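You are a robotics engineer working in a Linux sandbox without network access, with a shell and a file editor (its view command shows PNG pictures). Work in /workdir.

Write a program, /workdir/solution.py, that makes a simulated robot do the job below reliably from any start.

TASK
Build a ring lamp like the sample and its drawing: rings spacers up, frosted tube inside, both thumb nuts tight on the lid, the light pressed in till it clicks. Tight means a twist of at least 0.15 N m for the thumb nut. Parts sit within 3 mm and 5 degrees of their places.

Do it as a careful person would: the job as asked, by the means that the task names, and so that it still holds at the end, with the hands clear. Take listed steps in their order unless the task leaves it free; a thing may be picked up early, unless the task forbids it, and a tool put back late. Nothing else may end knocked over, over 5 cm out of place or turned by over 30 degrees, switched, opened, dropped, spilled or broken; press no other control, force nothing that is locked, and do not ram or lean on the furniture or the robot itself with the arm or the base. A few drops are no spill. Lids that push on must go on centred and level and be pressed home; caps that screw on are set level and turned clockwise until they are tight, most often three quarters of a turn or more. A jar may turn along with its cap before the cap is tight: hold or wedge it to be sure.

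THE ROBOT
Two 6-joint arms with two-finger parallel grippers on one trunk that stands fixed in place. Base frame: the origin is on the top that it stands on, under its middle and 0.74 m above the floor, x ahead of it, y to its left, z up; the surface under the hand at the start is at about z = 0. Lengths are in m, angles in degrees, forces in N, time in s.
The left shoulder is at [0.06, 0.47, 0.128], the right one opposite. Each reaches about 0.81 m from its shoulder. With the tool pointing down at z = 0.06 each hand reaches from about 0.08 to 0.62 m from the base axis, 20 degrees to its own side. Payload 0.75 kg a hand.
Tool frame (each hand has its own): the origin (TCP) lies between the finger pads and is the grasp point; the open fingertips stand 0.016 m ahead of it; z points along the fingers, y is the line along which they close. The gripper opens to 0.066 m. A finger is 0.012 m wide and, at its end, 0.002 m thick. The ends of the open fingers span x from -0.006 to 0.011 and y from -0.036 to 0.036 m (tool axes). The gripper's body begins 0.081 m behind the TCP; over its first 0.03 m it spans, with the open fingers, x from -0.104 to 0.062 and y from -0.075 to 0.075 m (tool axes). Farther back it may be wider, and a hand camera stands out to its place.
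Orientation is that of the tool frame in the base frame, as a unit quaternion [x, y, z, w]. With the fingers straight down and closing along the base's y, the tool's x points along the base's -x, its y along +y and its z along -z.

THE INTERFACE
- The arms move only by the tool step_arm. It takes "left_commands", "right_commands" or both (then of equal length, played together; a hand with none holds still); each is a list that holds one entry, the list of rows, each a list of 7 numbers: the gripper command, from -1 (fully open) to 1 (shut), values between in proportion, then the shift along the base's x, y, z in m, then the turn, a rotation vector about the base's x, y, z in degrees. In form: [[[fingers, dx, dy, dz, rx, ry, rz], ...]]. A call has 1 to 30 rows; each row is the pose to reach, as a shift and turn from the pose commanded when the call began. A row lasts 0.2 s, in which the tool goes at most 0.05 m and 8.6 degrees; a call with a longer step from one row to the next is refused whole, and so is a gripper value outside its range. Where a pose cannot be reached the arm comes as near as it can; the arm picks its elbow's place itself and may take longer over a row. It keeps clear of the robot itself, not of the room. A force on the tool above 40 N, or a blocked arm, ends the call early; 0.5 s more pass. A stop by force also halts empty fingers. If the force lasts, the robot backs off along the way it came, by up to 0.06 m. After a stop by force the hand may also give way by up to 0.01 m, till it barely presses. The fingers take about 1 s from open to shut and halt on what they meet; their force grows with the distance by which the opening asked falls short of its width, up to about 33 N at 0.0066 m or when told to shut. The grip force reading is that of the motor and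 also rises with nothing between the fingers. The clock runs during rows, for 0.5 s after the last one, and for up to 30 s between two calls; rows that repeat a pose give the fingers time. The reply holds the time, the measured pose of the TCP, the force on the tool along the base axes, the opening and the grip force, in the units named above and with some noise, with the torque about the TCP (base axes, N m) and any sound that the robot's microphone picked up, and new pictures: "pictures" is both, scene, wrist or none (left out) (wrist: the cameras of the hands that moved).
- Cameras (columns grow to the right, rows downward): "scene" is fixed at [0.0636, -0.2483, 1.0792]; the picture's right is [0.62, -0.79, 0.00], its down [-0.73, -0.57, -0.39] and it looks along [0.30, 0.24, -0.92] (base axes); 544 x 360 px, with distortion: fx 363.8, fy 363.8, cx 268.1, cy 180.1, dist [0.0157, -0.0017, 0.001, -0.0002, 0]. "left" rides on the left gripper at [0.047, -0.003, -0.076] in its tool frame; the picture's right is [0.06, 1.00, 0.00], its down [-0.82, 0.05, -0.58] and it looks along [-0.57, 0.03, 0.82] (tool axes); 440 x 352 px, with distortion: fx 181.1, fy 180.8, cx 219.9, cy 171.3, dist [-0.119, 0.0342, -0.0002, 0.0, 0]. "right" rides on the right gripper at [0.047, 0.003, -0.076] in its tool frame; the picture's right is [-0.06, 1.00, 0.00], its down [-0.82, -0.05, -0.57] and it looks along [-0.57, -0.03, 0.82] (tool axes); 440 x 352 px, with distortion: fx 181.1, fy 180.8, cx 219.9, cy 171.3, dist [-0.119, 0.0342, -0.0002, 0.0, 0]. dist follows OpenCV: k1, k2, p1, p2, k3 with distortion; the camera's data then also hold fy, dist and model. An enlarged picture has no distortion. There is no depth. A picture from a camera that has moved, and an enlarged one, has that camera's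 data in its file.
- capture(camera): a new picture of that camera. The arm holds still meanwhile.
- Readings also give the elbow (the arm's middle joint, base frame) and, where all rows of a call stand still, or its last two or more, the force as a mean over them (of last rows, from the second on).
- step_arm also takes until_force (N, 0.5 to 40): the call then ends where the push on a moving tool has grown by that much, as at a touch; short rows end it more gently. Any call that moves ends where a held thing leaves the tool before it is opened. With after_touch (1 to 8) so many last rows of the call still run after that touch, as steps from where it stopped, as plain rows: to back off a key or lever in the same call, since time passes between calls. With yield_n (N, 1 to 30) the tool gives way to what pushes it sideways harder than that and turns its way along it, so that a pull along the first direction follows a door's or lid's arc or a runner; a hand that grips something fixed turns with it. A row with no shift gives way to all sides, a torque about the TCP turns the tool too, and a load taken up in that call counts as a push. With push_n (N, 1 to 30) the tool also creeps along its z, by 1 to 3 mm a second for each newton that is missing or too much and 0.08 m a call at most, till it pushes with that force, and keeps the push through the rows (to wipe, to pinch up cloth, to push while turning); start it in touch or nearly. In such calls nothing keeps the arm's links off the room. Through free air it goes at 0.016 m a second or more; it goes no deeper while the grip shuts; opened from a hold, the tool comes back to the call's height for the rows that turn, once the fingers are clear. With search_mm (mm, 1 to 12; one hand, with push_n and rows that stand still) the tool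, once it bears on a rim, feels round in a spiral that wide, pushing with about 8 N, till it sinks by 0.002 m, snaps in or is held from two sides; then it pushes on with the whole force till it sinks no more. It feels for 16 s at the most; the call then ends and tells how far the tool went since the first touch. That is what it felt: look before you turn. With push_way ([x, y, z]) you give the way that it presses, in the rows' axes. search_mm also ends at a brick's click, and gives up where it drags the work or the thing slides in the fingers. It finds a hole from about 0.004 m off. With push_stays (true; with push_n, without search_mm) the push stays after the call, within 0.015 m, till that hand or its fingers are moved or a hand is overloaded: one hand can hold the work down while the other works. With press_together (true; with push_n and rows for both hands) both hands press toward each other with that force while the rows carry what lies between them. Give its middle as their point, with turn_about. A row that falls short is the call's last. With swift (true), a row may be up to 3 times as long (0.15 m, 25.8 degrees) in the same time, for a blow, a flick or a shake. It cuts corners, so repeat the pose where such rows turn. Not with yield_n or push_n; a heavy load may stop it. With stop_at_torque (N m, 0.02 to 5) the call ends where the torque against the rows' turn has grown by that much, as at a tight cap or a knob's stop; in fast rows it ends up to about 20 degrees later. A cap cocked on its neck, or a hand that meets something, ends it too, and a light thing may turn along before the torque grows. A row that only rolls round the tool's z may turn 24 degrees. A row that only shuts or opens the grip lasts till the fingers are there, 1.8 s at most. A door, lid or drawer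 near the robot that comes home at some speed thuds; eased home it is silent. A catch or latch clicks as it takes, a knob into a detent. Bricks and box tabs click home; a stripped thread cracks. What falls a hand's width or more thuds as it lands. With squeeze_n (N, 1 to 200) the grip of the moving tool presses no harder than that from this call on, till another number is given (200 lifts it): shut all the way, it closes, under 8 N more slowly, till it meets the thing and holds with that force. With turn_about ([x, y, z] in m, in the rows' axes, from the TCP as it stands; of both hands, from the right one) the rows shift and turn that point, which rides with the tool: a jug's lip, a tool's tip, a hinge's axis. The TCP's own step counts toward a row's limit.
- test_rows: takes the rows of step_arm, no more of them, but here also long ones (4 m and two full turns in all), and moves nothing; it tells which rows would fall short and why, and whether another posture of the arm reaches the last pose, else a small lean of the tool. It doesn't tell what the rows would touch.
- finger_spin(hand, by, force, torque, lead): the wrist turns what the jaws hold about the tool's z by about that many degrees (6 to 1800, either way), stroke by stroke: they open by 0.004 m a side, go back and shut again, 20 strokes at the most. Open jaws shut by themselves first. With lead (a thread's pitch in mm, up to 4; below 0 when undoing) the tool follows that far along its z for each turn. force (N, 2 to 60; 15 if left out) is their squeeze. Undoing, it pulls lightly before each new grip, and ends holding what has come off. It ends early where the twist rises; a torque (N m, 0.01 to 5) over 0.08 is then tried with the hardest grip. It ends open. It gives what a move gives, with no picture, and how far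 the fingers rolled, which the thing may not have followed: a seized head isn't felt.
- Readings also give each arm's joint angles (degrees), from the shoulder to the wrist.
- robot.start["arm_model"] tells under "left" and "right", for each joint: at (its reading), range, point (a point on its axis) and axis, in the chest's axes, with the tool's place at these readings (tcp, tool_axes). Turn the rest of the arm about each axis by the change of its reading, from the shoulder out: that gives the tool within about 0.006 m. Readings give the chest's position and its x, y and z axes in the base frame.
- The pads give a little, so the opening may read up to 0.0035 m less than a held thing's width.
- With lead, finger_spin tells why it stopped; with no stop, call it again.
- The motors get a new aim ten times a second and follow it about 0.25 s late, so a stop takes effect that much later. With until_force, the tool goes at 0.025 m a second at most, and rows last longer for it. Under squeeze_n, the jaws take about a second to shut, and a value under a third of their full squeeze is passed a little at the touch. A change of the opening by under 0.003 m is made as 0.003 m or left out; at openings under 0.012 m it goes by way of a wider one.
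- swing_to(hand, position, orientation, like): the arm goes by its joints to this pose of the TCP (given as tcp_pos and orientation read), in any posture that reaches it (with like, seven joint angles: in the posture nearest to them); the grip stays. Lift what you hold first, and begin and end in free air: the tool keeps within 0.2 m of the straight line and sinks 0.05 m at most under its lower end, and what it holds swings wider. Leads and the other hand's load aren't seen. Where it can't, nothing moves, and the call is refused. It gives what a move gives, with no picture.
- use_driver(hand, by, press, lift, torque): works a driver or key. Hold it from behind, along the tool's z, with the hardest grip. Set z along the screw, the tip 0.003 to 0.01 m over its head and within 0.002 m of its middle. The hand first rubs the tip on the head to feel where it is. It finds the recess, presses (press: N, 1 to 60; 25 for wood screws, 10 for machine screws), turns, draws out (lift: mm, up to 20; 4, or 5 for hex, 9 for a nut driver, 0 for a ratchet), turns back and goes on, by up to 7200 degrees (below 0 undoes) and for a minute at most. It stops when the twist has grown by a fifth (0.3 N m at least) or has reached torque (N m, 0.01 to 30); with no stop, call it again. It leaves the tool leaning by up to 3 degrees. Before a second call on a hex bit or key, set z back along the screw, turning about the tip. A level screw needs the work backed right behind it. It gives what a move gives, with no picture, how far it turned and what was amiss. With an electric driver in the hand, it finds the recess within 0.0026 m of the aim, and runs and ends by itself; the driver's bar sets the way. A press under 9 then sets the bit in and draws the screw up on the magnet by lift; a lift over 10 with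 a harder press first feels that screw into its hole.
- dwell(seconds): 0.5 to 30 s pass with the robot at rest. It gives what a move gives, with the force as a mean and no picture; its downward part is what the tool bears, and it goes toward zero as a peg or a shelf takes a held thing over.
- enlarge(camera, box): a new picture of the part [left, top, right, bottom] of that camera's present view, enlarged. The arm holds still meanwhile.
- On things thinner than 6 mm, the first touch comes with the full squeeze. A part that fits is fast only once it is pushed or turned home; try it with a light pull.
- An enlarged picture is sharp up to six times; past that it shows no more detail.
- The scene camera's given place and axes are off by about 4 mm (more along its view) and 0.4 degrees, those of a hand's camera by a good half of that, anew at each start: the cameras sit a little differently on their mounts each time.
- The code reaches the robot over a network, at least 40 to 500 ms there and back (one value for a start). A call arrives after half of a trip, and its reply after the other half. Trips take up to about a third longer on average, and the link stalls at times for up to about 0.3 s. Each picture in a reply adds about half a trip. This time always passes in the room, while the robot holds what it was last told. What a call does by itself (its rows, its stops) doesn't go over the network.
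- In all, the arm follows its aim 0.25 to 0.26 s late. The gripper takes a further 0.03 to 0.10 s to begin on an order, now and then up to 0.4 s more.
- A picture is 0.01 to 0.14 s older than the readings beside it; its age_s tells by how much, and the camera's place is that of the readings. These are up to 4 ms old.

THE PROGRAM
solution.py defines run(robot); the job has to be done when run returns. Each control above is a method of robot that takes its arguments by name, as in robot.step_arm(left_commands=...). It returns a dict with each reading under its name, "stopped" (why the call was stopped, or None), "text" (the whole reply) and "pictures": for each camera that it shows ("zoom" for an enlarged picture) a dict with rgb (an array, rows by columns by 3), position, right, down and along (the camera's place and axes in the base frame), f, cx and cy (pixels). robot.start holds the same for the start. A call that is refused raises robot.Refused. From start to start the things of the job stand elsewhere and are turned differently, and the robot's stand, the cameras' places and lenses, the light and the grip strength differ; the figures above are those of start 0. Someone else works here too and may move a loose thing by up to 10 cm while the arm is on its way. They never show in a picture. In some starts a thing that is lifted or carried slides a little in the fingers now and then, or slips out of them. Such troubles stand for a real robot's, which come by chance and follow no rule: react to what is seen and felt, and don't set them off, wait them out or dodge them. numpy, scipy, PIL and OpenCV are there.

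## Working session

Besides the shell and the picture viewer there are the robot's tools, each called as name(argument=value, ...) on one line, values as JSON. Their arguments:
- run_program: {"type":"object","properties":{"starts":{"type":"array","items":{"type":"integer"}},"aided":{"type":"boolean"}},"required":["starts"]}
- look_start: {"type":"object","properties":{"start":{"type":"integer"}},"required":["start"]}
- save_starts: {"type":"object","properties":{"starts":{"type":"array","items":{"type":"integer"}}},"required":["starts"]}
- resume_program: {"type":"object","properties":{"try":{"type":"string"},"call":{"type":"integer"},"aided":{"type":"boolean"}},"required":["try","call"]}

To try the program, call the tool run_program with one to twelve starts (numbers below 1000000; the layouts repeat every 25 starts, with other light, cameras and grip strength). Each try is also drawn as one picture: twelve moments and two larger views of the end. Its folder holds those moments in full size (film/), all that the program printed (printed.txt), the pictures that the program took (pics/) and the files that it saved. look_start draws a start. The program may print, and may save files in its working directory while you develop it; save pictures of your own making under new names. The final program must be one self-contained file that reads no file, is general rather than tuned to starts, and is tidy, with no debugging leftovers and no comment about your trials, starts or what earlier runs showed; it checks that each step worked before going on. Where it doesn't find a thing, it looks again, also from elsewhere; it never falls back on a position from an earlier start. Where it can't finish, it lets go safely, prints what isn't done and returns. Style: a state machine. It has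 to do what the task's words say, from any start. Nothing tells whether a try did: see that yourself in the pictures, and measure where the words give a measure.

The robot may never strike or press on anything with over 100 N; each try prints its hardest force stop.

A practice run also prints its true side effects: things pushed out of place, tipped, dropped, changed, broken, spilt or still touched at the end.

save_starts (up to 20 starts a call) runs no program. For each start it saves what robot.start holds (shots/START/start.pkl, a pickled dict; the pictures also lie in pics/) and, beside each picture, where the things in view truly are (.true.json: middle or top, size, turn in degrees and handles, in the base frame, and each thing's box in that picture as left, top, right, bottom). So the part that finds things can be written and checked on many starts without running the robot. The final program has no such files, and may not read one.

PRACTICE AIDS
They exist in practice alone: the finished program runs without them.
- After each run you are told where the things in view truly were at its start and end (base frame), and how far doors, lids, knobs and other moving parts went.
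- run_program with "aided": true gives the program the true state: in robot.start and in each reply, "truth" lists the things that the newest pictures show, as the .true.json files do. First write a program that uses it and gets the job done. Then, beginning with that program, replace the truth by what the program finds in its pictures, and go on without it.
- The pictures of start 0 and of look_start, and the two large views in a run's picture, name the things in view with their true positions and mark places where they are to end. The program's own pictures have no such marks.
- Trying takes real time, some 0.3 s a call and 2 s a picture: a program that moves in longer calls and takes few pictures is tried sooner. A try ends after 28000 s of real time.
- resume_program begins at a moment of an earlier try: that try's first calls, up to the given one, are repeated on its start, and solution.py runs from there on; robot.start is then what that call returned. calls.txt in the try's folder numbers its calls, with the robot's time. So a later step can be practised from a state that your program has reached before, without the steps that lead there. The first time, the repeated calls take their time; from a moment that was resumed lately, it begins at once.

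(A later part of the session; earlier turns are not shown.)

```bash
cd /workdir && cat src/p1_base.py
```

```text
"""Builds the ring lamp: eight rings, the tube, the lid, two thumb nuts and the light.

The hands lie degrees away from where their motors read them, so the program
first learns each arm's errors from the rings on the mat. After that every
part is found, picked up, measured in the hand and set in place by sight.
Lengths are in metres; angles are in radians unless a name says otherwise.
"""
import itertools
from contextlib import suppress
from dataclasses import dataclass

import cv2
import numpy as np
from scipy import ndimage
from scipy.linalg import block_diag
from scipy.spatial import ConvexHull, cKDTree
from scipy.spatial.transform import Rotation

# The parts.
RING_RADIUS = {"small": 0.04685, "medium": 0.05382, "large": 0.0608, "widest": 0.0678}
PLATE_RADIUS = {**RING_RADIUS, "lid": 0.04685}
RING_ORDER = ["small", "medium", "large", "widest", "widest", "large", "medium", "small"]
RING_BORE, LID_BORE = 0.02585, 0.01375
PLATE_THICKNESS, RING_PITCH = 0.009, 0.014
SPACER_WIDTH, SPACER_OFFSET = 0.008, 0.0265
HOLE_RADIUS, ROD_RADIUS, ROD_OFFSET = 0.0033, 0.003, 0.036
BASE_RADIUS, BASE_TOP, ROD_LENGTH = 0.05585, 0.026, 0.130
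TUBE_RADIUS, TUBE_BORE, TUBE_LENGTH = 0.0239, 0.0215, 0.110
NUT_RADIUS, NUT_COLLAR, NUT_BODY, NUT_HEIGHT = 0.0118, 0.007, 0.012, 0.016
LIGHT_RADIUS, LIGHT_SPOT, LIGHT_HEAD, LIGHT_HEIGHT = 0.018, 0.007, 0.020, 0.036
RADIUS = {**PLATE_RADIUS, "base": BASE_RADIUS, "tube": TUBE_RADIUS, "nut": NUT_RADIUS, "light": LIGHT_RADIUS}
HEIGHT = {**dict.fromkeys(PLATE_RADIUS, PLATE_THICKNESS),
          "base": BASE_TOP, "tube": TUBE_LENGTH, "nut": NUT_HEIGHT, "light": LIGHT_HEIGHT}
# The small round parts as sets of cylinders: the radius, and how far below the top each begins and ends.
DRUMS = {"tube": [(TUBE_RADIUS, 0, TUBE_LENGTH)],
         "nut": [(NUT_RADIUS, 0, NUT_BODY), (NUT_COLLAR, NUT_BODY, NUT_HEIGHT), (ROD_RADIUS, 0, NUT_HEIGHT)],
         "light": [(LIGHT_RADIUS, 0, LIGHT_HEAD), (LID_BORE, LIGHT_HEAD, LIGHT_HEIGHT), (LIGHT_SPOT, 0, 0.001)]}

# The robot.
HANDS = ("left", "right")
JOINTS = [0, 1, 3, 4, 5, 6]
FULL_OPENING, FINGERTIP, PAD_MIDDLE, WRIST = 0.066, 0.016, 0.0025, 0.2
UP = np.array([0.0, 0.0, 1.0])
DOWN = np.diag([-1.0, 1.0, -1.0])
DEG = np.pi / 180


# ------------------------------------------------------------------ geometry

def turn(vector):
    return cv2.Rodrigues(np.asarray(vector, float))[0]


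def turn_vector(matrix):
    return Rotation.from_matrix(matrix).as_rotvec()


def cross(a, b):
    return a[..., [1, 2, 0]] * b[..., [2, 0, 1]] - a[..., [2, 0, 1]] * b[..., [1, 2, 0]]


def unit(vectors):
    return vectors / (np.linalg.norm(vectors, axis=-1, keepdims=True) + 1e-12)


def heading(angle):
    return np.array([np.cos(angle), np.sin(angle), 0.0])


class Pose:
    """A place and a set of axes."""

    def __init__(self, p=(0, 0, 0), R=None):
        self.p = np.array(p, float)
        self.R = np.eye(3) if R is None else R

    def __matmul__(self, other):
        return Pose(self.p + self.R @ other.p, self.R @ other.R)

    def inverse(self):
        return Pose(-self.R.T @ self.p, self.R.T)

    def place(self, points):
        return np.asarray(points) @ self.R.T + self.p

    def shifted(self, shift):
        return Pose(self.p + shift, self.R)

    def nudged(self, twist):
        return Pose(self.p + twist[:3], turn(twist[3:6]) @ self.R)

    def twist_to(self, other):
        return np.r_[other.p - self.p, turn_vector(other.R @ self.R.T)]

    @property
    def yaw(self):
        return np.arctan2(self.R[1, 0], self.R[0, 0])

    @property
    def tilt(self):
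        return np.arccos(np.clip(abs(self.R[2, 2]), 0, 1))

    @property
    def upright(self):
        return self.R[2, 2] > 0.8


def level(x, y, z, yaw=0.0):
    return Pose((x, y, z), turn(yaw * UP))


def underside(kind):
    """The pose of a part's lower end in the axes of its top, and the other way round. The light's is its head's."""
    return Pose(-(LIGHT_HEAD if kind == "light" else HEIGHT[kind]) * UP, turn((np.pi, 0, 0)))


def apart(a, b):
    """The level distance between two points."""
    return np.hypot(a[0] - b[0], a[1] - b[1])


# ---------------------------------------------------------------- kinematics

class Chain:
    """One arm's kinematics: as its motors read it, and as it really stands."""

    OFFSET, GAIN, FLEX = slice(0, 6), slice(6, 12), slice(12, 18)
    FOOT, MOUNT, BLOOM = slice(18, 24), slice(24, 30), 30
    SPREAD = np.r_[np.array([2, 1, 1, 4, 2, 4]) * DEG, np.full(6, 0.002),
                   np.array([0.01, 0.03, 0.12, 0.3, 0.3, 0.3]) * DEG,
                   0.005, 0.005, 0.002, 0.5 * DEG, 0.5 * DEG, 0.01 * DEG,
                   np.full(3, 0.0025), np.full(3, 0.3 * DEG), 0.5]
    MARGINS = np.array([(3, -3), (3, -3), (20, -3), (3, -3), (3, -3), (3, -3)]) * DEG
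    LINK_MASS = np.array([0.8, 0.32, 0.41, 0.115, 0.6])

    def __init__(self, start, hand):
        model, chest = start["arm_model"][hand], np.array(start["chest position"])
        self.home = np.array(model["at"])[JOINTS] * DEG
        self.limits = np.array(model["range"])[JOINTS] * DEG
        self.points = np.array(model["point"])[JOINTS] + chest
        self.axes = unit(np.array(model["axis"])[JOINTS])
        self.tool = Pose(model["tcp"] + chest,
                         Rotation.from_matrix(np.transpose(model["tool_axes"])).as_matrix())
        picture = start["pictures"][hand]
        axes = Rotation.from_matrix(np.transpose([picture["right"], picture["down"], picture["along"]]))
        self.mount = read_pose(start, hand).inverse() @ Pose(picture["position"], axes.as_matrix())
        self.shoulder = self.points[1]
        self.errors = np.zeros(len(self.SPREAD))

    def frames(self, q):
        """The tool's pose, and a point on each joint's axis with its direction."""
        R, t = np.eye(3), np.zeros(3)
        points, axes = np.empty((6, 3)), np.empty((6, 3))
        for i in range(6):
            points[i], axes[i] = R @ self.points[i] + t, R @ self.axes[i]
            R = R @ turn(self.axes[i] * (q[i] - self.home[i]))
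            t = points[i] - R @ self.points[i]
        return Pose(t, R) @ self.tool, points, axes

    def nominal(self, q):
        return self.frames(q)[0]

    def jacobian(self, q):
        tool, points, axes = self.frames(q)
        return np.vstack([cross(axes, tool.p - points).T, axes.T])

    def load(self, q):
        """The torque of the arm's own weight on each joint."""
        tool, at, axes = self.frames(q)
        centres = np.array([0.3 * at[1] + 0.7 * at[2], 0.65 * at[2] + 0.35 * at[4],
                            0.18 * at[2] + 0.82 * at[4], tool.place((0, 0, -0.154)),
                            tool.place((-0.022, 0, -0.105))])
        levers = cross(centres[None] - at[:, None], -9.81 * UP)
        carried = np.triu(np.ones((6, 6)))[:, 1:] * self.LINK_MASS
        return np.einsum("jk,jkd,jd->j", carried, levers, axes)

    def actual(self, q, errors=None, load=None):
        e = self.errors if errors is None else errors
        load = self.load(q) if load is None else load
        tool = self.nominal(q + e[self.OFFSET] + e[self.GAIN] * (q - self.home) + e[self.FLEX] * load)
        return Pose(self.shoulder).nudged(e[self.FOOT]) @ tool.shifted(-self.shoulder)

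    def lens(self, errors=None):
        """The hand camera's real pose on the tool."""
        return self.mount.nudged((self.errors if errors is None else errors)[self.MOUNT])

    def solve(self, target, seed, forward=None, bounded=True):
        """Joint angles that bring the tool to the target or near it, and how far off it stays."""
        forward = forward or self.actual
        weight = np.array([1, 1, 1, 0.2, 0.2, 0.2])
        low, high = (self.limits + bounded * self.MARGINS).T
        q = np.array(seed, float)
        for _ in range(25):
            miss = forward(q).twist_to(target) * weight
            if np.linalg.norm(miss) < 1e-5:
                break
            J = self.jacobian(q) * weight[:, None]
            step = np.linalg.solve(J.T @ J + 1e-6 * np.eye(6), J.T @ miss)
            q = np.clip(q + step * min(1, 0.5 / np.abs(step).max()), low, high)
        return q, np.linalg.norm(miss)

    def first_guess(self, target):
        """Rough elbow-up joint angles for a pose of the tool."""
        wrist = target.place((0, 0, -WRIST)) - self.shoulder
        q = np.array([self.axes[0][2] * np.arctan2(wrist[1], wrist[0]), 0, 1.4, 0, 1.6, 0])
        tool, _, axes = self.frames(q)
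        q[5] = np.arctan2(axes[5] @ cross(tool.R[:, 1], target.R[:, 1]), tool.R[:, 1] @ target.R[:, 1])
        return q

    def joints_for(self, target):
        """The elbow-up joint angles for a target, or None where it is out of reach."""
        if not 0.2 < np.linalg.norm(target.place((0, 0, -WRIST)) - self.shoulder) < 0.61:
            return None
        q, miss = self.solve(target, self.first_guess(target))
        return q if miss < 1e-4 else None


def read_pose(reply, hand):
    return Pose(reply[f"{hand}_tcp_pos"], Rotation.from_quat(reply[f"{hand}_orientation"]).as_matrix())
```

```bash
cd /workdir && sed -n 1,420p src/p2_vision.py
```

```text
# ------------------------------------------------------------------ pictures

MAT_COLOUR = np.array([0.835, 1.0, 0.78])


def loft(*sections):
    """The corners of a convex body, from sections given as (z, x span, y span)."""
    return np.array([(x, y, z) for z, xs, ys in sections for x in xs for y in ys])


FINGER_PARTS = [loft((0.0175, (-0.007, 0.007), (-0.001, 0.003)), (-0.06, (-0.022, 0.0235), (0.001, 0.026))),
                loft((-0.045, (-0.02, 0.026), (0.018, 0.045)), (-0.07, (-0.02, 0.026), (0.001, 0.045)))]


def white_balance(rgb):
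    """Gains for the three colours that give the mat its usual hue."""
    pixels = cv2.blur(rgb, (3, 3)).reshape(-1, 3).astype(float)
    mat = pixels[(pixels[:, 1] > pixels[:, 0] + 5) & (pixels[:, 1] > np.maximum(pixels[:, 2], 45))]
    if len(mat) < 2000:
        return np.ones(3)
    return MAT_COLOUR / np.median(mat / mat[:, 1:2], axis=0)


def ramp(values, low, high):
    return np.clip((values - low) / (high - low), 0, 1)


class View:
    """A picture with its lens, the pose it was taken from and what its colours suggest."""

    def __init__(self, picture, pose, gains):
        self.pose = pose
        self.focal = np.array([picture["f"], picture.get("fy", picture["f"])])
        self.centre = np.array([picture["cx"], picture["cy"]]) - 0.5
        self.distortion = np.array(picture.get("dist", np.zeros(5)), float)
        self.rgb = (picture["rgb"] * gains).astype(np.float32)
        self.size = np.array(self.rgb.shape[1::-1])
        self.clear = np.ones(self.rgb.shape[:2], np.float32)
        self.bloom = 0.0
        self.layers = {}

    def layer(self, name):
        if name not in self.layers:
            r, g, b = cv2.split(cv2.GaussianBlur(self.rgb, (0, 0), 0.6))
            warm, blue = np.log((r + 4) / (g + 4)), np.log((b + 4) / (g + 4))
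            green = ramp(-warm, 0.04, 0.11) * ramp(-blue, 0.04, 0.11) * ramp(blue, -0.6, -0.45)
            glow = r - 0.4 * g - 0.4 * b
            self.layers[name] = {
                "glow": lambda: glow,
                "colour": lambda: np.array([r, g, b]),
                "blue": lambda: b,
                "dark": lambda: -g,
                "rim": lambda: ramp(b / np.maximum(cv2.morphologyEx(b, cv2.MORPH_OPEN, np.ones((7, 7))), 8), 1.05, 1.2)
                * ramp(blue, -0.33, -0.23) * (1 - green),
                "wood": lambda: ramp(warm - blue, 0.3, 0.45) * ramp(warm, -0.04, 0.03) * ramp(r, 45, 65) * ramp(
                    glow / np.maximum(cv2.dilate(glow, np.ones((5, 5))), 1), 0.35, 0.6),
                "mat": lambda: green,
                "brass": lambda: ramp(warm, -0.06, 0.0) * ramp(r, 50, 70) * np.maximum(
                    ramp(-blue, 0.4, 0.6), ramp(r, 215, 240)),
                "grey": lambda: (1 - green) * ramp(blue, -0.3, -0.2),
                "spot": lambda: ramp(r / np.maximum(cv2.morphologyEx(r, cv2.MORPH_OPEN, self.probe()), 8), 1.2, 1.45),
            }[name]().astype(np.float32)
        return self.layers[name]

    def probe(self):
        """A patch somewhat wider than the pale spot on the light."""
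        width = int(np.clip(0.02 * self.focal[0] / max(self.pose.p[2] - LIGHT_HEIGHT, 0.05), 5, 60)) | 1
        return np.ones((width, width), np.uint8)

    def project(self, points, pose=None):
        pose = pose or self.pose
        local = (np.asarray(points) - pose.p) @ pose.R
        flat = local[..., :2] / np.maximum(local[..., 2:], 0.2 * np.linalg.norm(local, axis=-1, keepdims=True))
        r2 = (flat ** 2).sum(-1, keepdims=True)
        k1, k2, p1, p2, k3 = self.distortion
        skew = 2 * flat.prod(-1, keepdims=True) * (p1, p2) + (r2 + 2 * flat ** 2) * (p2, p1)
        return (flat * (1 + r2 * (k1 + r2 * (k2 + r2 * k3))) + skew) * self.focal + self.centre

    def rays(self, pixels):
        matrix = np.array([[self.focal[0], 0, self.centre[0]], [0, self.focal[1], self.centre[1]], [0, 0, 1]])
        flat = cv2.undistortPoints(np.asarray(pixels, float).reshape(-1, 1, 2), matrix, self.distortion)[:, 0]
        return np.c_[flat, np.ones(len(flat))]

    def sample(self, image, pixels):
        return ndimage.map_coordinates(image, np.moveaxis(pixels[..., ::-1], -1, 0), order=1)

    def shows(self, point):
        """Whether a point lies in the clear part of the picture and is seen from well above."""
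        return unit(self.pose.p - point)[2] > 0.5 and self.sample(self.clear, self.project([point]))[0] > 0.5

    def coarseness(self, point):
        """A measure of how much of a level surface one pixel covers at a point."""
        return self.pose.p[2] / unit(self.pose.p - point)[2] ** 2

    def hide(self, points):
        """Leave out the part of the picture that a convex thing covers."""
        hull = cv2.convexHull(np.clip(self.project(points), -9999, 9999).astype(np.int32))
        cv2.fillConvexPoly(self.clear, hull, 0.0)

    def hide_fingers(self, tool, opening):
        for part, side in itertools.product(FINGER_PARTS, (-1, 1)):
            self.hide(tool.place((part + (0, opening / 2, 0)) * (1, side, 1)))

    def trace(self, outline, pose, reach):
        """Find the picture's edges within so many pixels of an outline."""
        found = [self.trace_curve(curve, pose, layer, reach) for layer, curve in outline.items()]
        return Edges(*map(np.concatenate, zip(*found)))

    def trace_curve(self, curve, pose, layer, reach):
        """Seek across a curve for where the layer falls off outward, or the colour changes in any way."""
        points, outward, along = pose.place(curve[0]), curve[1] @ pose.R.T, curve[2] @ pose.R.T
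        pixels = self.project(points)
        normals = unit((self.project(points + 1e-4 * along) - pixels)[:, ::-1] * (1, -1))
        normals *= np.sign(((self.project(points + 1e-4 * outward) - pixels) * normals).sum(1))[:, None]
        steps = np.arange(-np.ceil(reach) - 1.5, np.ceil(reach) + 1.6, 0.5)
        lines = pixels[:, None] + normals[:, None] * steps[:, None]
        profile = np.array([self.sample(plane, lines) for plane in self.layer(layer).reshape(-1, *self.clear.shape)])
        drop, steps = profile[..., :-4] - profile[..., 4:], steps[2:-2]
        drop = np.linalg.norm(drop, axis=0) if layer == "colour" else drop[0]
        best = 1 + np.argmax((drop * np.exp(-0.3 * (steps / reach) ** 2))[:, 1:-1], axis=1)
        before, peak, after = (drop[np.arange(len(best)), best + k] for k in (-1, 0, 1))
        offsets = steps[best] + 0.25 * np.clip((after - before) / np.maximum(2 * peak - before - after, 1e-6), -2, 2)
        seen = self.sample(self.clear, lines).min(axis=1) > 0.9
        found = seen & (peak > 9) & (peak >= np.maximum(before, after))
        return curve[0][found], (pixels + normals * offsets[:, None])[found], normals[found], seen


@dataclass
class Edges:
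    """Points of an outline, and the picture's edges that were found for them."""
    points: np.ndarray
    pixels: np.ndarray
    normals: np.ndarray
    seen: np.ndarray

    def misses(self, view, pose, camera=None):
        return ((view.project(pose.place(self.points), camera) - self.pixels) * self.normals).sum(1)


# ------------------------------------------------------------------ outlines
# An outline names, for each layer of a picture, the curves that show in it.

def circle(radius, count, centre=(0, 0, 0), hole=False):
    """A curve: points, the way out of the material at each, and the edge's direction."""
    angles = np.arange(count) * 2 * np.pi / count
    out = np.c_[np.cos(angles), np.sin(angles), np.zeros(count)]
    return np.array([centre + radius * out, -out if hole else out, cross(UP, out)])


def joined(*curves):
    return np.concatenate(curves, axis=1)


def moved(curve, shift):
    return np.array([curve[0] + shift, curve[1], curve[2]])


def bore_of(kind):
    return LID_BORE if kind == "lid" else RING_BORE


def plate_outline(kind, holes=False):
    """The upper face of a ring or the lid. Its rod holes lie on the x axis."""
    curves = [circle(PLATE_RADIUS[kind], 72), circle(bore_of(kind), 48, hole=True)]
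    if holes:
        curves += [circle(HOLE_RADIUS, 16, (side * ROD_OFFSET, 0, 0), hole=True) for side in (-1, 1)]
    return {"glow": joined(*curves)}


def rod_sides(camera, floor=0.0, inner=-1.0, outer=BASE_RADIUS, rods=(-1, 1)):
    """The rods' sides, as far as a camera sees them against the plate at the height floor above the base."""
    heights = np.arange(floor + 0.003, ROD_LENGTH - 0.001, 0.0015)
    curves = [np.zeros((3, 0, 3))]
    for rod, side in itertools.product(rods, (-1, 1)):
        axis = heights[:, None] * UP + (rod * ROD_OFFSET, 0, 0)
        across = side * unit(cross(UP, axis - camera))
        points = axis + 1.1 * ROD_RADIUS * across
        behind = camera + (points - camera) * (camera[2] - floor) / np.maximum(camera[2] - points[:, 2:], 1e-3)
        radius = np.hypot(behind[:, 0], behind[:, 1])
        backed = (radius > inner + 0.004) & (radius < outer - 0.004)
        curves.append(np.array([points, -across, 0 * points + UP])[:, backed])
    return joined(*curves)


def base_outline(camera):
    return {"glow": joined(circle(BASE_RADIUS, 72), rod_sides(camera))}


def drum_sides(camera, radius, height):
    """The two lines at which a camera sees the side of a cylinder end. Its top lies at the origin."""
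    if np.hypot(*camera[:2]) <= radius:
        return np.zeros((3, 0, 3))
    depths = np.linspace(0.1, 0.9, int(height / min(0.003, radius / 2)))[:, None] * height * UP
    spread = np.arccos(radius / np.hypot(*camera[:2]))
    outs = [heading(np.arctan2(camera[1], camera[0]) + side * spread) for side in (-1, 1)]
    return joined(*[[radius * out - depths, 0 * depths + out, 0 * depths + UP] for out in outs])


def drum_border(camera, radius, height, count=48, foot=True):
    """What a camera above it sees of the border of a cylinder whose top lies at the origin."""
    rim = circle(radius, count)
    far = ((camera - rim[0]) * rim[1]).sum(1) < 0
    return joined(rim[:, far], moved(rim[:, ~far & foot], -height * UP), drum_sides(camera, radius, height))


def body_outline(kind):
    """All edges of a small round part that show, from whichever side it is seen."""
    rims = [circle(radius, 32, -depth * UP) for radius, *ends in DRUMS[kind] for depth in ends]

    def outline(camera):
        curve = joined(*rims, *[moved(drum_sides(camera, radius, bottom - top), -top * UP)
                                for radius, top, bottom in DRUMS[kind]])
        x, y, z = (curve[0] + unit(camera - curve[0]) * np.linspace(0, 0.03, 25)[:, None, None]).T
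        hidden = [(np.hypot(x, y) < radius - 0.0002) & (-z > top + 0.0002) & (-z < bottom - 0.0002)
                  for radius, top, bottom in DRUMS[kind]]
        return {"colour": curve[:, ~np.any(hidden, axis=(0, 2))]}

    return outline


def tube_outline(camera):
    return {"blue": joined(drum_border(camera, TUBE_RADIUS, TUBE_LENGTH), TUBE_END)}


def light_outline(camera):
    head = moved(drum_border(camera + 0.001 * UP, LIGHT_RADIUS, LIGHT_HEAD - 0.001), -0.001 * UP)
    return {"dark": joined(head, circle(LIGHT_SPOT, 32, hole=True))}


TUBE_END = circle(TUBE_BORE, 48, hole=True)
SPACERS = joined(*[moved(side, (x, y, RING_PITCH - PLATE_THICKNESS) + along * side[2])
                   for side in [circle(SPACER_WIDTH / 2, 4)] for along in (-0.002, 0, 0.002)
                   for x, y in itertools.product((-SPACER_OFFSET, SPACER_OFFSET), repeat=2)])
ROD_END = circle(ROD_RADIUS - 0.001, 24)
NUT_FACE = joined(circle(NUT_RADIUS, 48), circle(ROD_RADIUS, 24, hole=True))
OUTLINES = {**{kind: plate_outline(kind, holes=True) for kind in PLATE_RADIUS},
            "base": base_outline, "tube": tube_outline, "nut": {"colour": NUT_FACE}, "light": light_outline}


def jacobian_of(function, count, step=1e-6):
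    base = function(np.zeros(count))
    return base, np.transpose([(function(step * e) - base) / step for e in np.eye(count)])


@dataclass
class Fit:
    pose: Pose
    share: float
    count: int


def fit_pose(views, outline, pose, spread, reach=0.004):
    """Move a pose until its outline lies on the pictures' edges.

    spread tells how far it may go along and about the base axes; reach, how far
    from the outline the first edges are sought. The outline may be a function of
    the camera's place in the thing's own axes. Each of several views may be a little off by itself.
    """
    start, slack = pose, np.zeros((len(views), 3))
    spread = np.r_[spread, 0.3, np.full(slack.size, 0.001 if len(views) > 1 else 1e-6)]
    for narrowing in (1, 0.6, 0.3, 0.15, 0.05, 0.05):
        traced = []
        for view, shift in zip(views, slack):
            width = max(2.0, narrowing * reach * view.focal[0] / np.linalg.norm(view.pose.p - pose.p))
            shape = outline(pose.inverse().place(view.pose.p)) if callable(outline) else outline
            traced.append((view, shift, view.trace(shape, pose.shifted(shift), width), width))
        scale = np.array([0.25 * width for _, _, edges, width in traced for _ in edges.points])
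        if len(scale) < 8:
            return Fit(pose, 0.0, 0)
        misses, J = jacobian_of(lambda x: np.concatenate(
            [e.misses(v, pose.nudged(x).shifted(shift)) + v.bloom + x[6] for v, shift, e, _ in traced]), 7)
        J = np.c_[J, block_diag(*np.split(J[:, :3], np.cumsum([len(e.points) for _, _, e, _ in traced])[:-1]))]
        moved, step = np.r_[start.twist_to(pose), 0, slack.ravel()], np.zeros(len(spread))
        for _ in range(5):
            weights = 1 / (1 + ((misses + J @ step) / scale) ** 2) ** 2 / scale ** 2
            step = -np.linalg.solve((J.T * weights) @ J + np.diag(spread ** -2),
                                    (J.T * weights) @ misses + moved / spread ** 2)
        pose, slack = pose.nudged(step), slack + step[7:].reshape(-1, 3)
    good = int((np.abs(misses + J @ step) < 0.8).sum())
    return Fit(pose, good / max(1, sum(e.seen.sum() for _, _, e, _ in traced)), good)


def seek(views, outline, pose, spread, radius):
    """Like fit_pose, for a thing that may lie this far off: it starts from places all round, the nearest first."""
    best = Fit(pose, 0.0, 0)
    for k in range(int((radius / 0.002) ** 2) + 1):
        fit = fit_pose(views, outline, pose @ Pose(0.002 * np.sqrt(k) * heading(2.4 * k)), spread)
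        best = max(best, fit, key=lambda f: f.count)
        if best.share > 0.65:
            break
    return best


FLAT = np.array([0.02, 0.02, 1e-6, 1e-6, 1e-6, 1e-6])
FLAT_TURNING = np.array([0.02, 0.02, 1e-6, 1e-6, 1e-6, 0.2])
UPRIGHT = np.array([0.02, 0.02, 0.02, 1e-6, 1e-6, 1e-6])
FREE = np.array([0.02, 0.02, 0.02, 0.2, 0.2, 0.2])


def hole_yaw(views, pose):
    """The turn of a plate about its own axis that puts its rod holes on two dark spots."""
    angles = np.arange(-90, 90) * DEG
    ring = np.stack([ROD_OFFSET * np.c_[np.cos(angles + a), np.sin(angles + a), 0 * angles] for a in (0, np.pi)])
    spot, around = circle(0.55 * HOLE_RADIUS, 8)[0], circle(1.7 * HOLE_RADIUS, 12)[0]
    total, weight = np.zeros((2, 180)), np.full((2, 180), 1e-6)
    for view in views:
        inner, outer = (view.project(pose.place(ring[:, :, None] + s)) for s in (spot, around))
        seen = view.sample(view.clear, outer).min(-1) > 0.9
        face = np.percentile(view.sample(view.layer("glow"), outer), 25, axis=-1)
        total += seen * (1 - np.percentile(view.sample(view.layer("glow"), inner), 80, axis=-1)
                         / np.maximum(face, 20)) * (face > 20)
        weight += seen
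    score = ndimage.gaussian_filter1d((total / weight).sum(0), 1.5, mode="wrap")
    return angles[np.argmax(score)]


def shows_spacers(view, pose):
    edges = view.trace({"colour": SPACERS}, pose, 1.0)
    return len(edges.points) >= 0.17 * edges.seen.sum()


def rod_yaw(views, pose):
    """The turn of the base that puts its rods on two dark lines."""
    def darkness(angle):
        turned, drops = pose @ level(0, 0, 0, angle), []
        for view in views:
            points, inward, _ = rod_sides(turned.inverse().place(view.pose.p))
            beside, on = (view.project(turned.place(points + k * ROD_RADIUS * inward)) for k in (-0.8, 1))
            drops.append((view.sample(view.layer("glow"), beside) - view.sample(view.layer("glow"), on))
                         * (view.sample(view.clear, on) > 0.9))
        return np.concatenate(drops).sum()

    return max(np.arange(0, 180, 2) * DEG, key=darkness)


# ----------------------------------------------------------------- detection

CELL = 0.002
AREA = (0.04, 0.70, -0.66, 0.68)


def plate_zones(kind, top=PLATE_THICKNESS):
    inner, outer = bore_of(kind), PLATE_RADIUS[kind]
    return [("wood", False, top, 0, inner - 0.004), ("wood", True, top, inner + 0.002, inner + 0.008),
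            ("wood", True, top, outer - 0.006, outer - 0.002), ("wood", False, top, outer + 0.002, outer + 0.006)]


# Each kind is a set of bands round its middle: (layer, expected there, height, inner radius, outer radius).
# The first band lies on the thing's top.
PATTERNS = {kind: plate_zones(kind) for kind in PLATE_RADIUS}
PATTERNS["base"] = [("wood", True, BASE_TOP, 0, 0.022), ("wood", True, BASE_TOP, 0.044, 0.053),
                    ("wood", False, BASE_TOP, 0.059, 0.065)]
PATTERNS["nut"] = [("brass", True, NUT_HEIGHT, 0.005, 0.0095), ("brass", False, NUT_HEIGHT, 0.016, 0.021),
                   ("mat", True, NUT_HEIGHT, 0.022, 0.03)]
PATTERNS["light"] = [("grey", True, LIGHT_HEIGHT, 0, 0.015), ("spot", True, LIGHT_HEIGHT, 0, 0.004),
                     ("spot", False, LIGHT_HEIGHT, 0.01, 0.014), ("mat", True, LIGHT_HEIGHT, 0.026, 0.036)]
PATTERNS["tube"] = [("rim", True, TUBE_LENGTH, 0.0217, 0.0237), ("rim", False, TUBE_LENGTH, 0, 0.017),
                    ("grey", True, 0.09, 0, 0.018), ("grey", True, 0.03, 0, 0.018)]

# What is left of that where a part has fallen and may lie any way.
FALLEN_PATTERNS = {**{kind: plate_zones(kind, RING_PITCH) for kind in PLATE_RADIUS},
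                   "nut": [("brass", True, 0.011, 0, 0.006), ("brass", False, 0.011, 0.018, 0.024)],
                   "light": [("grey", True, 0.018, 0, 0.013), ("grey", False, 0.018, 0.028, 0.034)],
                   "tube": [("grey", True, TUBE_RADIUS, 0, 0.02), ("grey", False, TUBE_RADIUS, 0.058, 0.064)]}


def band(inner, outer):
    half = int(outer / CELL) + 1
    radius = np.hypot(*np.mgrid[-half:half + 1, -half:half + 1]) * CELL
    kernel = ((radius >= inner) & (radius <= outer)).astype(np.float32)
    return kernel / kernel.sum()


def top_view(views, layer, height, area):
    """A layer of the pictures laid on a level plane, and how well each cell was seen."""
    x, y = np.meshgrid(np.arange(area[0], area[1], CELL), np.arange(area[2], area[3], CELL), indexing="ij")
    cells = np.stack([x, y, np.full_like(x, height)], -1)
    total, weight = np.zeros(x.shape, np.float32), np.zeros(x.shape, np.float32)
    for view in views:
        pixels = view.project(cells).astype(np.float32)
        steep = unit(view.pose.p - cells)[..., 2]
        seen = cv2.remap(view.clear, pixels, None, cv2.INTER_LINEAR) * ramp(steep, 0.5, 1.0) ** 2
        total += seen * cv2.remap(view.layer(layer), pixels, None, cv2.INTER_LINEAR)
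        weight += seen
    return total / np.maximum(weight, 1e-6), (weight > 0.003).astype(np.float32)


def detect(views, kinds, area=AREA, least=0.6, patterns=PATTERNS):
    """The things of these kinds in the pictures, best first, as (score, kind, pose of the top)."""
    maps, found = {}, []
    for kind in kinds:
        scores = []
        for layer, expected, height, inner, outer in patterns[kind]:
            if (layer, height) not in maps:
                maps[layer, height] = top_view(views, layer, height, area)
            image, seen = maps[layer, height]
            cover = cv2.filter2D(seen, -1, band(inner, outer), borderType=cv2.BORDER_CONSTANT)
            mean = cv2.filter2D(image * seen, -1, band(inner, outer), borderType=cv2.BORDER_CONSTANT)
            mean /= np.maximum(cover, 1e-3)
            scores.append((mean if expected else 1 - mean) * (cover > 0.55))
        score = 0.7 * np.min(scores, axis=0) + 0.3 * np.mean(scores, axis=0)
        for i, j in np.argwhere((score > least) & (score == ndimage.maximum_filter(score, 9))):
            top = level(area[0] + i * CELL, area[2] + j * CELL, patterns[kind][0][2])
            found.append((float(score[i, j]), kind, top))
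    kept = []
    for candidate in sorted(found, key=lambda c: -c[0]):
        if all(apart(candidate[2].p, other[2].p) > 0.022 for other in kept):
            kept.append(candidate)
    return kept


def around(point, radius):
    return point[0] - radius, point[0] + radius, point[1] - radius, point[1] + radius


# --------------------------------------------------------------- calibration

def levelled(view):
    """The camera's pose, tipped so that the rings' bores come out round and of the right size."""
    mask = (view.layer("wood") > 0.5).astype(np.uint8)
```

```bash
cd /workdir && sed -n 420,530p src/p2_vision.py; cat src/p3_arm.py
```

```text
    mask = (view.layer("wood") > 0.5).astype(np.uint8)
    contours, family = cv2.findContours(mask, cv2.RETR_CCOMP, cv2.CHAIN_APPROX_NONE)
    bores = [c[:, 0] for c, f in zip(contours, family[0] if contours else []) if f[3] >= 0 and len(c) > 40]
    bores = [view.rays(c[::len(c) // 20]) for c in bores if view.sample(view.clear, c).min() > 0.9]

    def score(pose):
        total = 0.0
        for rays in bores:
            rays = rays @ pose.R.T
            if unit(rays)[:, 2].max() > -0.4:
                continue
            points = rays[:, :2] / rays[:, 2:] * (PLATE_THICKNESS - pose.p[2])
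            middle = np.linalg.lstsq(np.c_[2 * points, np.ones(len(points))], (points ** 2).sum(1), rcond=None)[0]
            misfit = np.mean((np.linalg.norm(points - middle[:2], axis=1) - RING_BORE - 0.0005) ** 2)
            total += 1 / (1 + misfit / 0.0012 ** 2)
        return total

    best = view.pose
    for step, span in ((3 * DEG, 4), (DEG, 2), (0.3 * DEG, 2)):
        tips = itertools.product(np.arange(-span, span + 1) * step, repeat=2)
        best = max((best.nudged(np.array([0, 0, 0, a, b, 0])) for a, b in tips), key=score)
    return best


@dataclass
class Sighting:
    """A calibration picture: whose it is, the joint readings, and the edges of each landmark in it."""
    chain: Chain
    q: np.ndarray
    view: View
    edges: dict


def adjust(chains, sightings, landmarks, tolerance):
    """One step of fitting the arms' errors and the landmarks' places to all edges at once."""
    size = len(Chain.SPREAD)
    spread = np.r_[np.tile(Chain.SPREAD, len(chains)), np.full(2 * len(landmarks), 0.1)]
    H = np.diag(spread ** -2)
    g = np.r_[np.concatenate([c.errors for c in chains]), np.zeros(2 * len(landmarks))] / spread ** 2
    slack = np.diag(np.repeat([0.0002, 0.03 * DEG], 3) ** -2)
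    for s in sightings:
        chain, load = s.chain, s.chain.load(s.q)
        camera = chain.actual(s.q) @ chain.lens()
        _, motion = jacobian_of(lambda e: camera.twist_to(
            chain.actual(s.q, chain.errors + e, load) @ chain.lens(chain.errors + e)), size)
        first = size * chains.index(chain)
        local_H, local_g = np.zeros((len(g) + 6,) * 2), np.zeros(len(g) + 6)
        for index, edges in s.edges.items():
            misses, J = jacobian_of(lambda x: edges.misses(s.view, landmarks[index][1], camera.nudged(x)), 6)
            misses = misses + chain.errors[Chain.BLOOM]
            rows = np.zeros((len(misses), len(local_g)))
            rows[:, first:first + size], rows[:, first + Chain.BLOOM], rows[:, -6:] = J @ motion, 1, J
            column = size * len(chains) + 2 * index
            rows[:, column:column + 2] = -J[:, :2]
            weights = 1 / (1 + (misses / tolerance) ** 2) ** 2 / tolerance ** 2
            local_H += (rows.T * weights) @ rows
            local_g += (rows.T * weights) @ misses
        give = local_H[:-6, -6:] @ np.linalg.inv(local_H[-6:, -6:] + slack)
        H += local_H[:-6, :-6] - give @ local_H[-6:, :-6]
        g += local_g[:-6] - give @ local_g[-6:]
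    step = -np.linalg.solve(H * np.outer(spread, spread), g * spread) * spread
    for k, chain in enumerate(chains):
        chain.errors = chain.errors + step[k * size:(k + 1) * size]
    for index, (_, pose) in enumerate(landmarks):
        pose.p[:2] += step[size * len(chains) + 2 * index:][:2]
    for s in sightings:
        s.view.pose, s.view.bloom = s.chain.actual(s.q) @ s.chain.lens(), s.chain.errors[Chain.BLOOM]


def calibrate(chains, sightings):
    """Learn the arms' errors from pictures of the rings. Returns the share of edges that then fit."""
    bore = {"glow": circle(RING_BORE, 48, hole=True)}
    for rough in (True, False):
        landmarks = []
        for s in sightings:
            s.edges = {}
            if rough:
                s.view.pose = levelled(s.view)
            for _, kind, pose in detect([s.view], RING_RADIUS, around(s.view.pose.p, 0.4), 0.75):
                outline = bore if rough else plate_outline(kind)
                fit = fit_pose([s.view], outline, pose, FLAT)
                near = [i for i, (k, p) in enumerate(landmarks)
                        if apart(p.p, fit.pose.p) < (0.08 if k == kind else 0.045)]
                if fit.count > 20:
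                    landmarks += [] if near else [(kind, fit.pose)]
                    s.edges[near[0] if near else len(landmarks) - 1] = s.view.trace(outline, fit.pose, 3)
        for tolerance in (40, 20, 10, 5, 3, 2, 1):
            adjust(chains, sightings, landmarks, tolerance)
    return refine(chains, sightings)


def refine(chains, sightings):
    """Improve a rough calibration with all rings in all pictures."""
    landmarks = [(kind, pose) for _, kind, pose in detect([s.view for s in sightings], PLATE_RADIUS, least=0.75)]
    for reach, tolerance in ((4, 1.5), (3, 0.7), (2, 0.4), (2, 0.4)):
        for s in sightings:
            s.edges = {i: s.view.trace(plate_outline(kind), pose, reach)
                       for i, (kind, pose) in enumerate(landmarks) if unit(s.view.pose.p - pose.p)[2] > 0.55}
            s.edges = {i: e for i, e in s.edges.items() if len(e.points) > 30}
        adjust(chains, sightings, landmarks, tolerance)
    shares = []
    for chain in chains:
        misses = [e.misses(s.view, landmarks[i][1]) + s.view.bloom
                  for s in sightings if s.chain is chain for i, e in s.edges.items()]
        shares.append(np.mean(np.abs(np.concatenate(misses)) < 0.5) if len(misses) > 8 else 0.0)
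    return min(shares)


# -------------------------------------------------------------------- motion

SAFE_HEIGHT, TURNING_X = 0.2, 0.41


class Setback(Exception):
    """A step did not go as it should."""


def eased(count):
    """Shares of a way, from rest to rest."""
    return (1 - np.cos(np.pi * np.arange(1, count + 1) / count)) / 2


class Arm:
    """Moves one arm to real poses, allowing for its errors and its sag."""

    SAG = np.array([0, 0.17, 0.17, 0.2, 0.2, 0]) * DEG

    def __init__(self, robot, hand):
        self.robot, self.hand = robot, hand
        self.side = 1 if hand == "left" else -1
        self.chain = Chain(robot.start, hand)
        self.gains = white_balance(robot.start["pictures"][hand]["rgb"])
        self.grip = -1.0
        self.snapped = False
        self.read(robot.start)
        self.goal = self.q
        self.aim = self.aim_for(self.q)

    def read(self, reply):
        rough = np.array(reply[f"{self.hand}_joint angles"])[JOINTS] * DEG
        self.q = self.chain.solve(read_pose(reply, self.hand), rough, self.chain.nominal, False)[0]
        self.opening = reply[f"{self.hand}_gripper_width"]
        self.moment = np.array(reply[f"{self.hand}_moment"])
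        self.force = np.array(reply[f"{self.hand}_wrist_force"])  # dev
        self.snapped |= any(sound in str(reply.get("heard")) for sound in ("snap", "click"))
        self.reply = reply

    @property
    def tool(self):
        return self.chain.actual(self.q)

    def station(self, x, y, z, yaw=0, roll=0, pitch=0):
        """A pose of the tool on this arm's own side, with its angles in degrees."""
        turns = turn((0, pitch * DEG, 0)) @ turn((roll * self.side * DEG, 0, 0)) @ turn(yaw * self.side * DEG * UP)
        return Pose((x, y * self.side, z), turns @ DOWN)

    def joints(self, target):
        q = self.chain.joints_for(target)
        if q is None:
            raise Setback(f"a place is out of the {self.hand} arm's reach")
        return q

    def aim_for(self, q):
        """The pose to command so that the arm sags to these joint angles."""
        return self.chain.nominal(q - self.SAG * self.chain.load(q))

    def play(self, aims, **options):
        """Command these poses one after another."""
        aims = list(aims)
        while aims:
            rows, origin = [], self.aim
            while aims and len(rows) < 30 and np.linalg.norm(origin.twist_to(self.aim)[3:]) < 150 * DEG:
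                step = self.aim.twist_to(aims[0])
                excess = max(np.linalg.norm(step[:3]) / 0.048, np.linalg.norm(step[3:]) / (8.4 * DEG))
                self.aim = aims.pop(0) if excess <= 1 else self.aim.nudged(step / np.ceil(excess))
                twist = origin.twist_to(self.aim)
                rows.append([float(v) for v in (self.grip, *twist[:3], *twist[3:] / DEG)])
            chosen = {name: value for name, value in options.items() if name != "pictures" or not aims}
            self.read(self.robot.step_arm(**{f"{self.hand}_commands": [rows]}, **chosen))
            if self.reply["stopped"]:
                self.goal, self.aim = self.q, self.aim_for(self.q)
                note("stop", self.reply["stopped"])  # dev
                raise Setback(f"the {self.hand} arm stopped: {self.reply['stopped']}")

    def way_to(self, target, speed, start):
        """Joint angles, one set for each row, that take the tool straight to a target."""
        first, end = self.chain.actual(start), self.joints(target)
        rows = max(np.linalg.norm(target.p - first.p) / (0.2 * speed), np.abs(end - start).max() / (5 * DEG))
        way = []
        for share in eased(int(rows) + 2) if rows > 0.02 else [1]:
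            q = start + share * (end - start)
            pose = Pose(first.p + share * (target.p - first.p), self.chain.actual(q).R)
            way.append(self.chain.solve(pose, q)[0])
        return way

    def move(self, *targets, speed=0.15, rest=1, **options):
        way = [self.goal]
        for target in targets:
            way += self.way_to(target, speed, way[-1])
        self.goal = way[-1]
        self.play([self.aim_for(q) for q in way[1:] + rest * way[-1:]], **options)

    def travel(self, *targets, **options):
        """Move high over the bench, and turn only well in front of the drawing and the sample."""
        ends = (self.chain.actual(self.goal), targets[0])
        self.move(*[Pose((TURNING_X, *end.p[1:]), end.R) for end in ends if end.p[0] > TURNING_X], *targets, **options)

    def settle(self, target, tolerance, tries=5):
        """Correct the aim until the tool stands at the target."""
        for _ in range(tries):
            miss = self.tool.twist_to(target)
            if max(np.hypot(*miss[:2]), abs(miss[2]), 0.08 * np.hypot(*miss[3:5])) < tolerance:
                break
            self.play([self.aim.nudged(0.8 * miss)] * 2)

    def slide(self, shift, step=0.004, rest=1, **options):
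        """Shift the present aim along a straight line."""
        count = int(np.linalg.norm(shift) / step) + 1
        start, first, aims = self.goal, self.chain.actual(self.goal), []
        for share in np.arange(1, count + 1) / count:
            self.goal = self.chain.solve(first.shifted(share * np.array(shift)), self.goal, bounded=False)[0]
            aims.append(self.aim.nudged(self.aim_for(start).twist_to(self.aim_for(self.goal))))
        self.play(aims + rest * aims[-1:], **options)

    def rise(self, height):
        """Go straight up to this height, where the tool is lower."""
        if self.tool.p[2] < height:
            self.slide((height + 0.005 - min(self.tool.p[2], self.chain.actual(self.goal).p[2])) * UP, step=0.008)

    def roll(self, angle, **options):
        """Roll the wrist to this angle, counted clockwise. Returns the twist that it then feels against the roll."""
        start, axis = self.goal, self.chain.frames(self.q)[2][5]
        self.goal = end = np.r_[start[:5], angle * np.sign(axis @ self.tool.R[:, 2])]
        way = np.linspace(start, end, int(abs(end[5] - start[5]) / (8 * DEG)) + 2)
        self.play([self.aim_for(q) for q in [*way[1:], end, end]], **options)
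        return np.sign(start[5] - end[5]) * axis @ self.moment

    def swing(self, goal):
        """Go to joint angles by an absolute command, which also tells what the arm's present aim is."""
        aim = self.aim_for(goal)
        self.read(self.robot.swing_to(
            hand=self.hand, position=aim.p.tolist(), orientation=Rotation.from_matrix(aim.R).as_quat().tolist(),
            like=np.insert(goal / DEG, 2, 0).tolist()))
        self.goal, self.aim = goal, aim

    def ask_opening(self, opening):
        """Set the opening that the fingers take with the next move."""
        self.grip = float(np.clip(1 - 2 * opening / FULL_OPENING, -1, 1))

    def set_fingers(self, opening, rows=6, **options):
        self.ask_opening(opening)
        self.play([self.aim] * rows, **options)

    def ease(self, opening, **options):
        """Set the fingers, with the arm at ease where it stands."""
        self.ask_opening(opening)
        self.goal = self.q
        self.play([self.aim_for(self.q)] * 5, **options)

    def view(self):
        """The picture that came with the last reply."""
        view = View(self.reply["pictures"][self.hand], self.tool @ self.chain.lens(), self.gains)
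        view.bloom, view.tool, view.q = self.chain.errors[Chain.BLOOM], self.tool, self.q
        view.hide_fingers(view.tool, self.opening)
        return view

    def look_from(self, *poses):
        self.travel(*poses, rest=3, pictures="wrist")
        return self.view()
```

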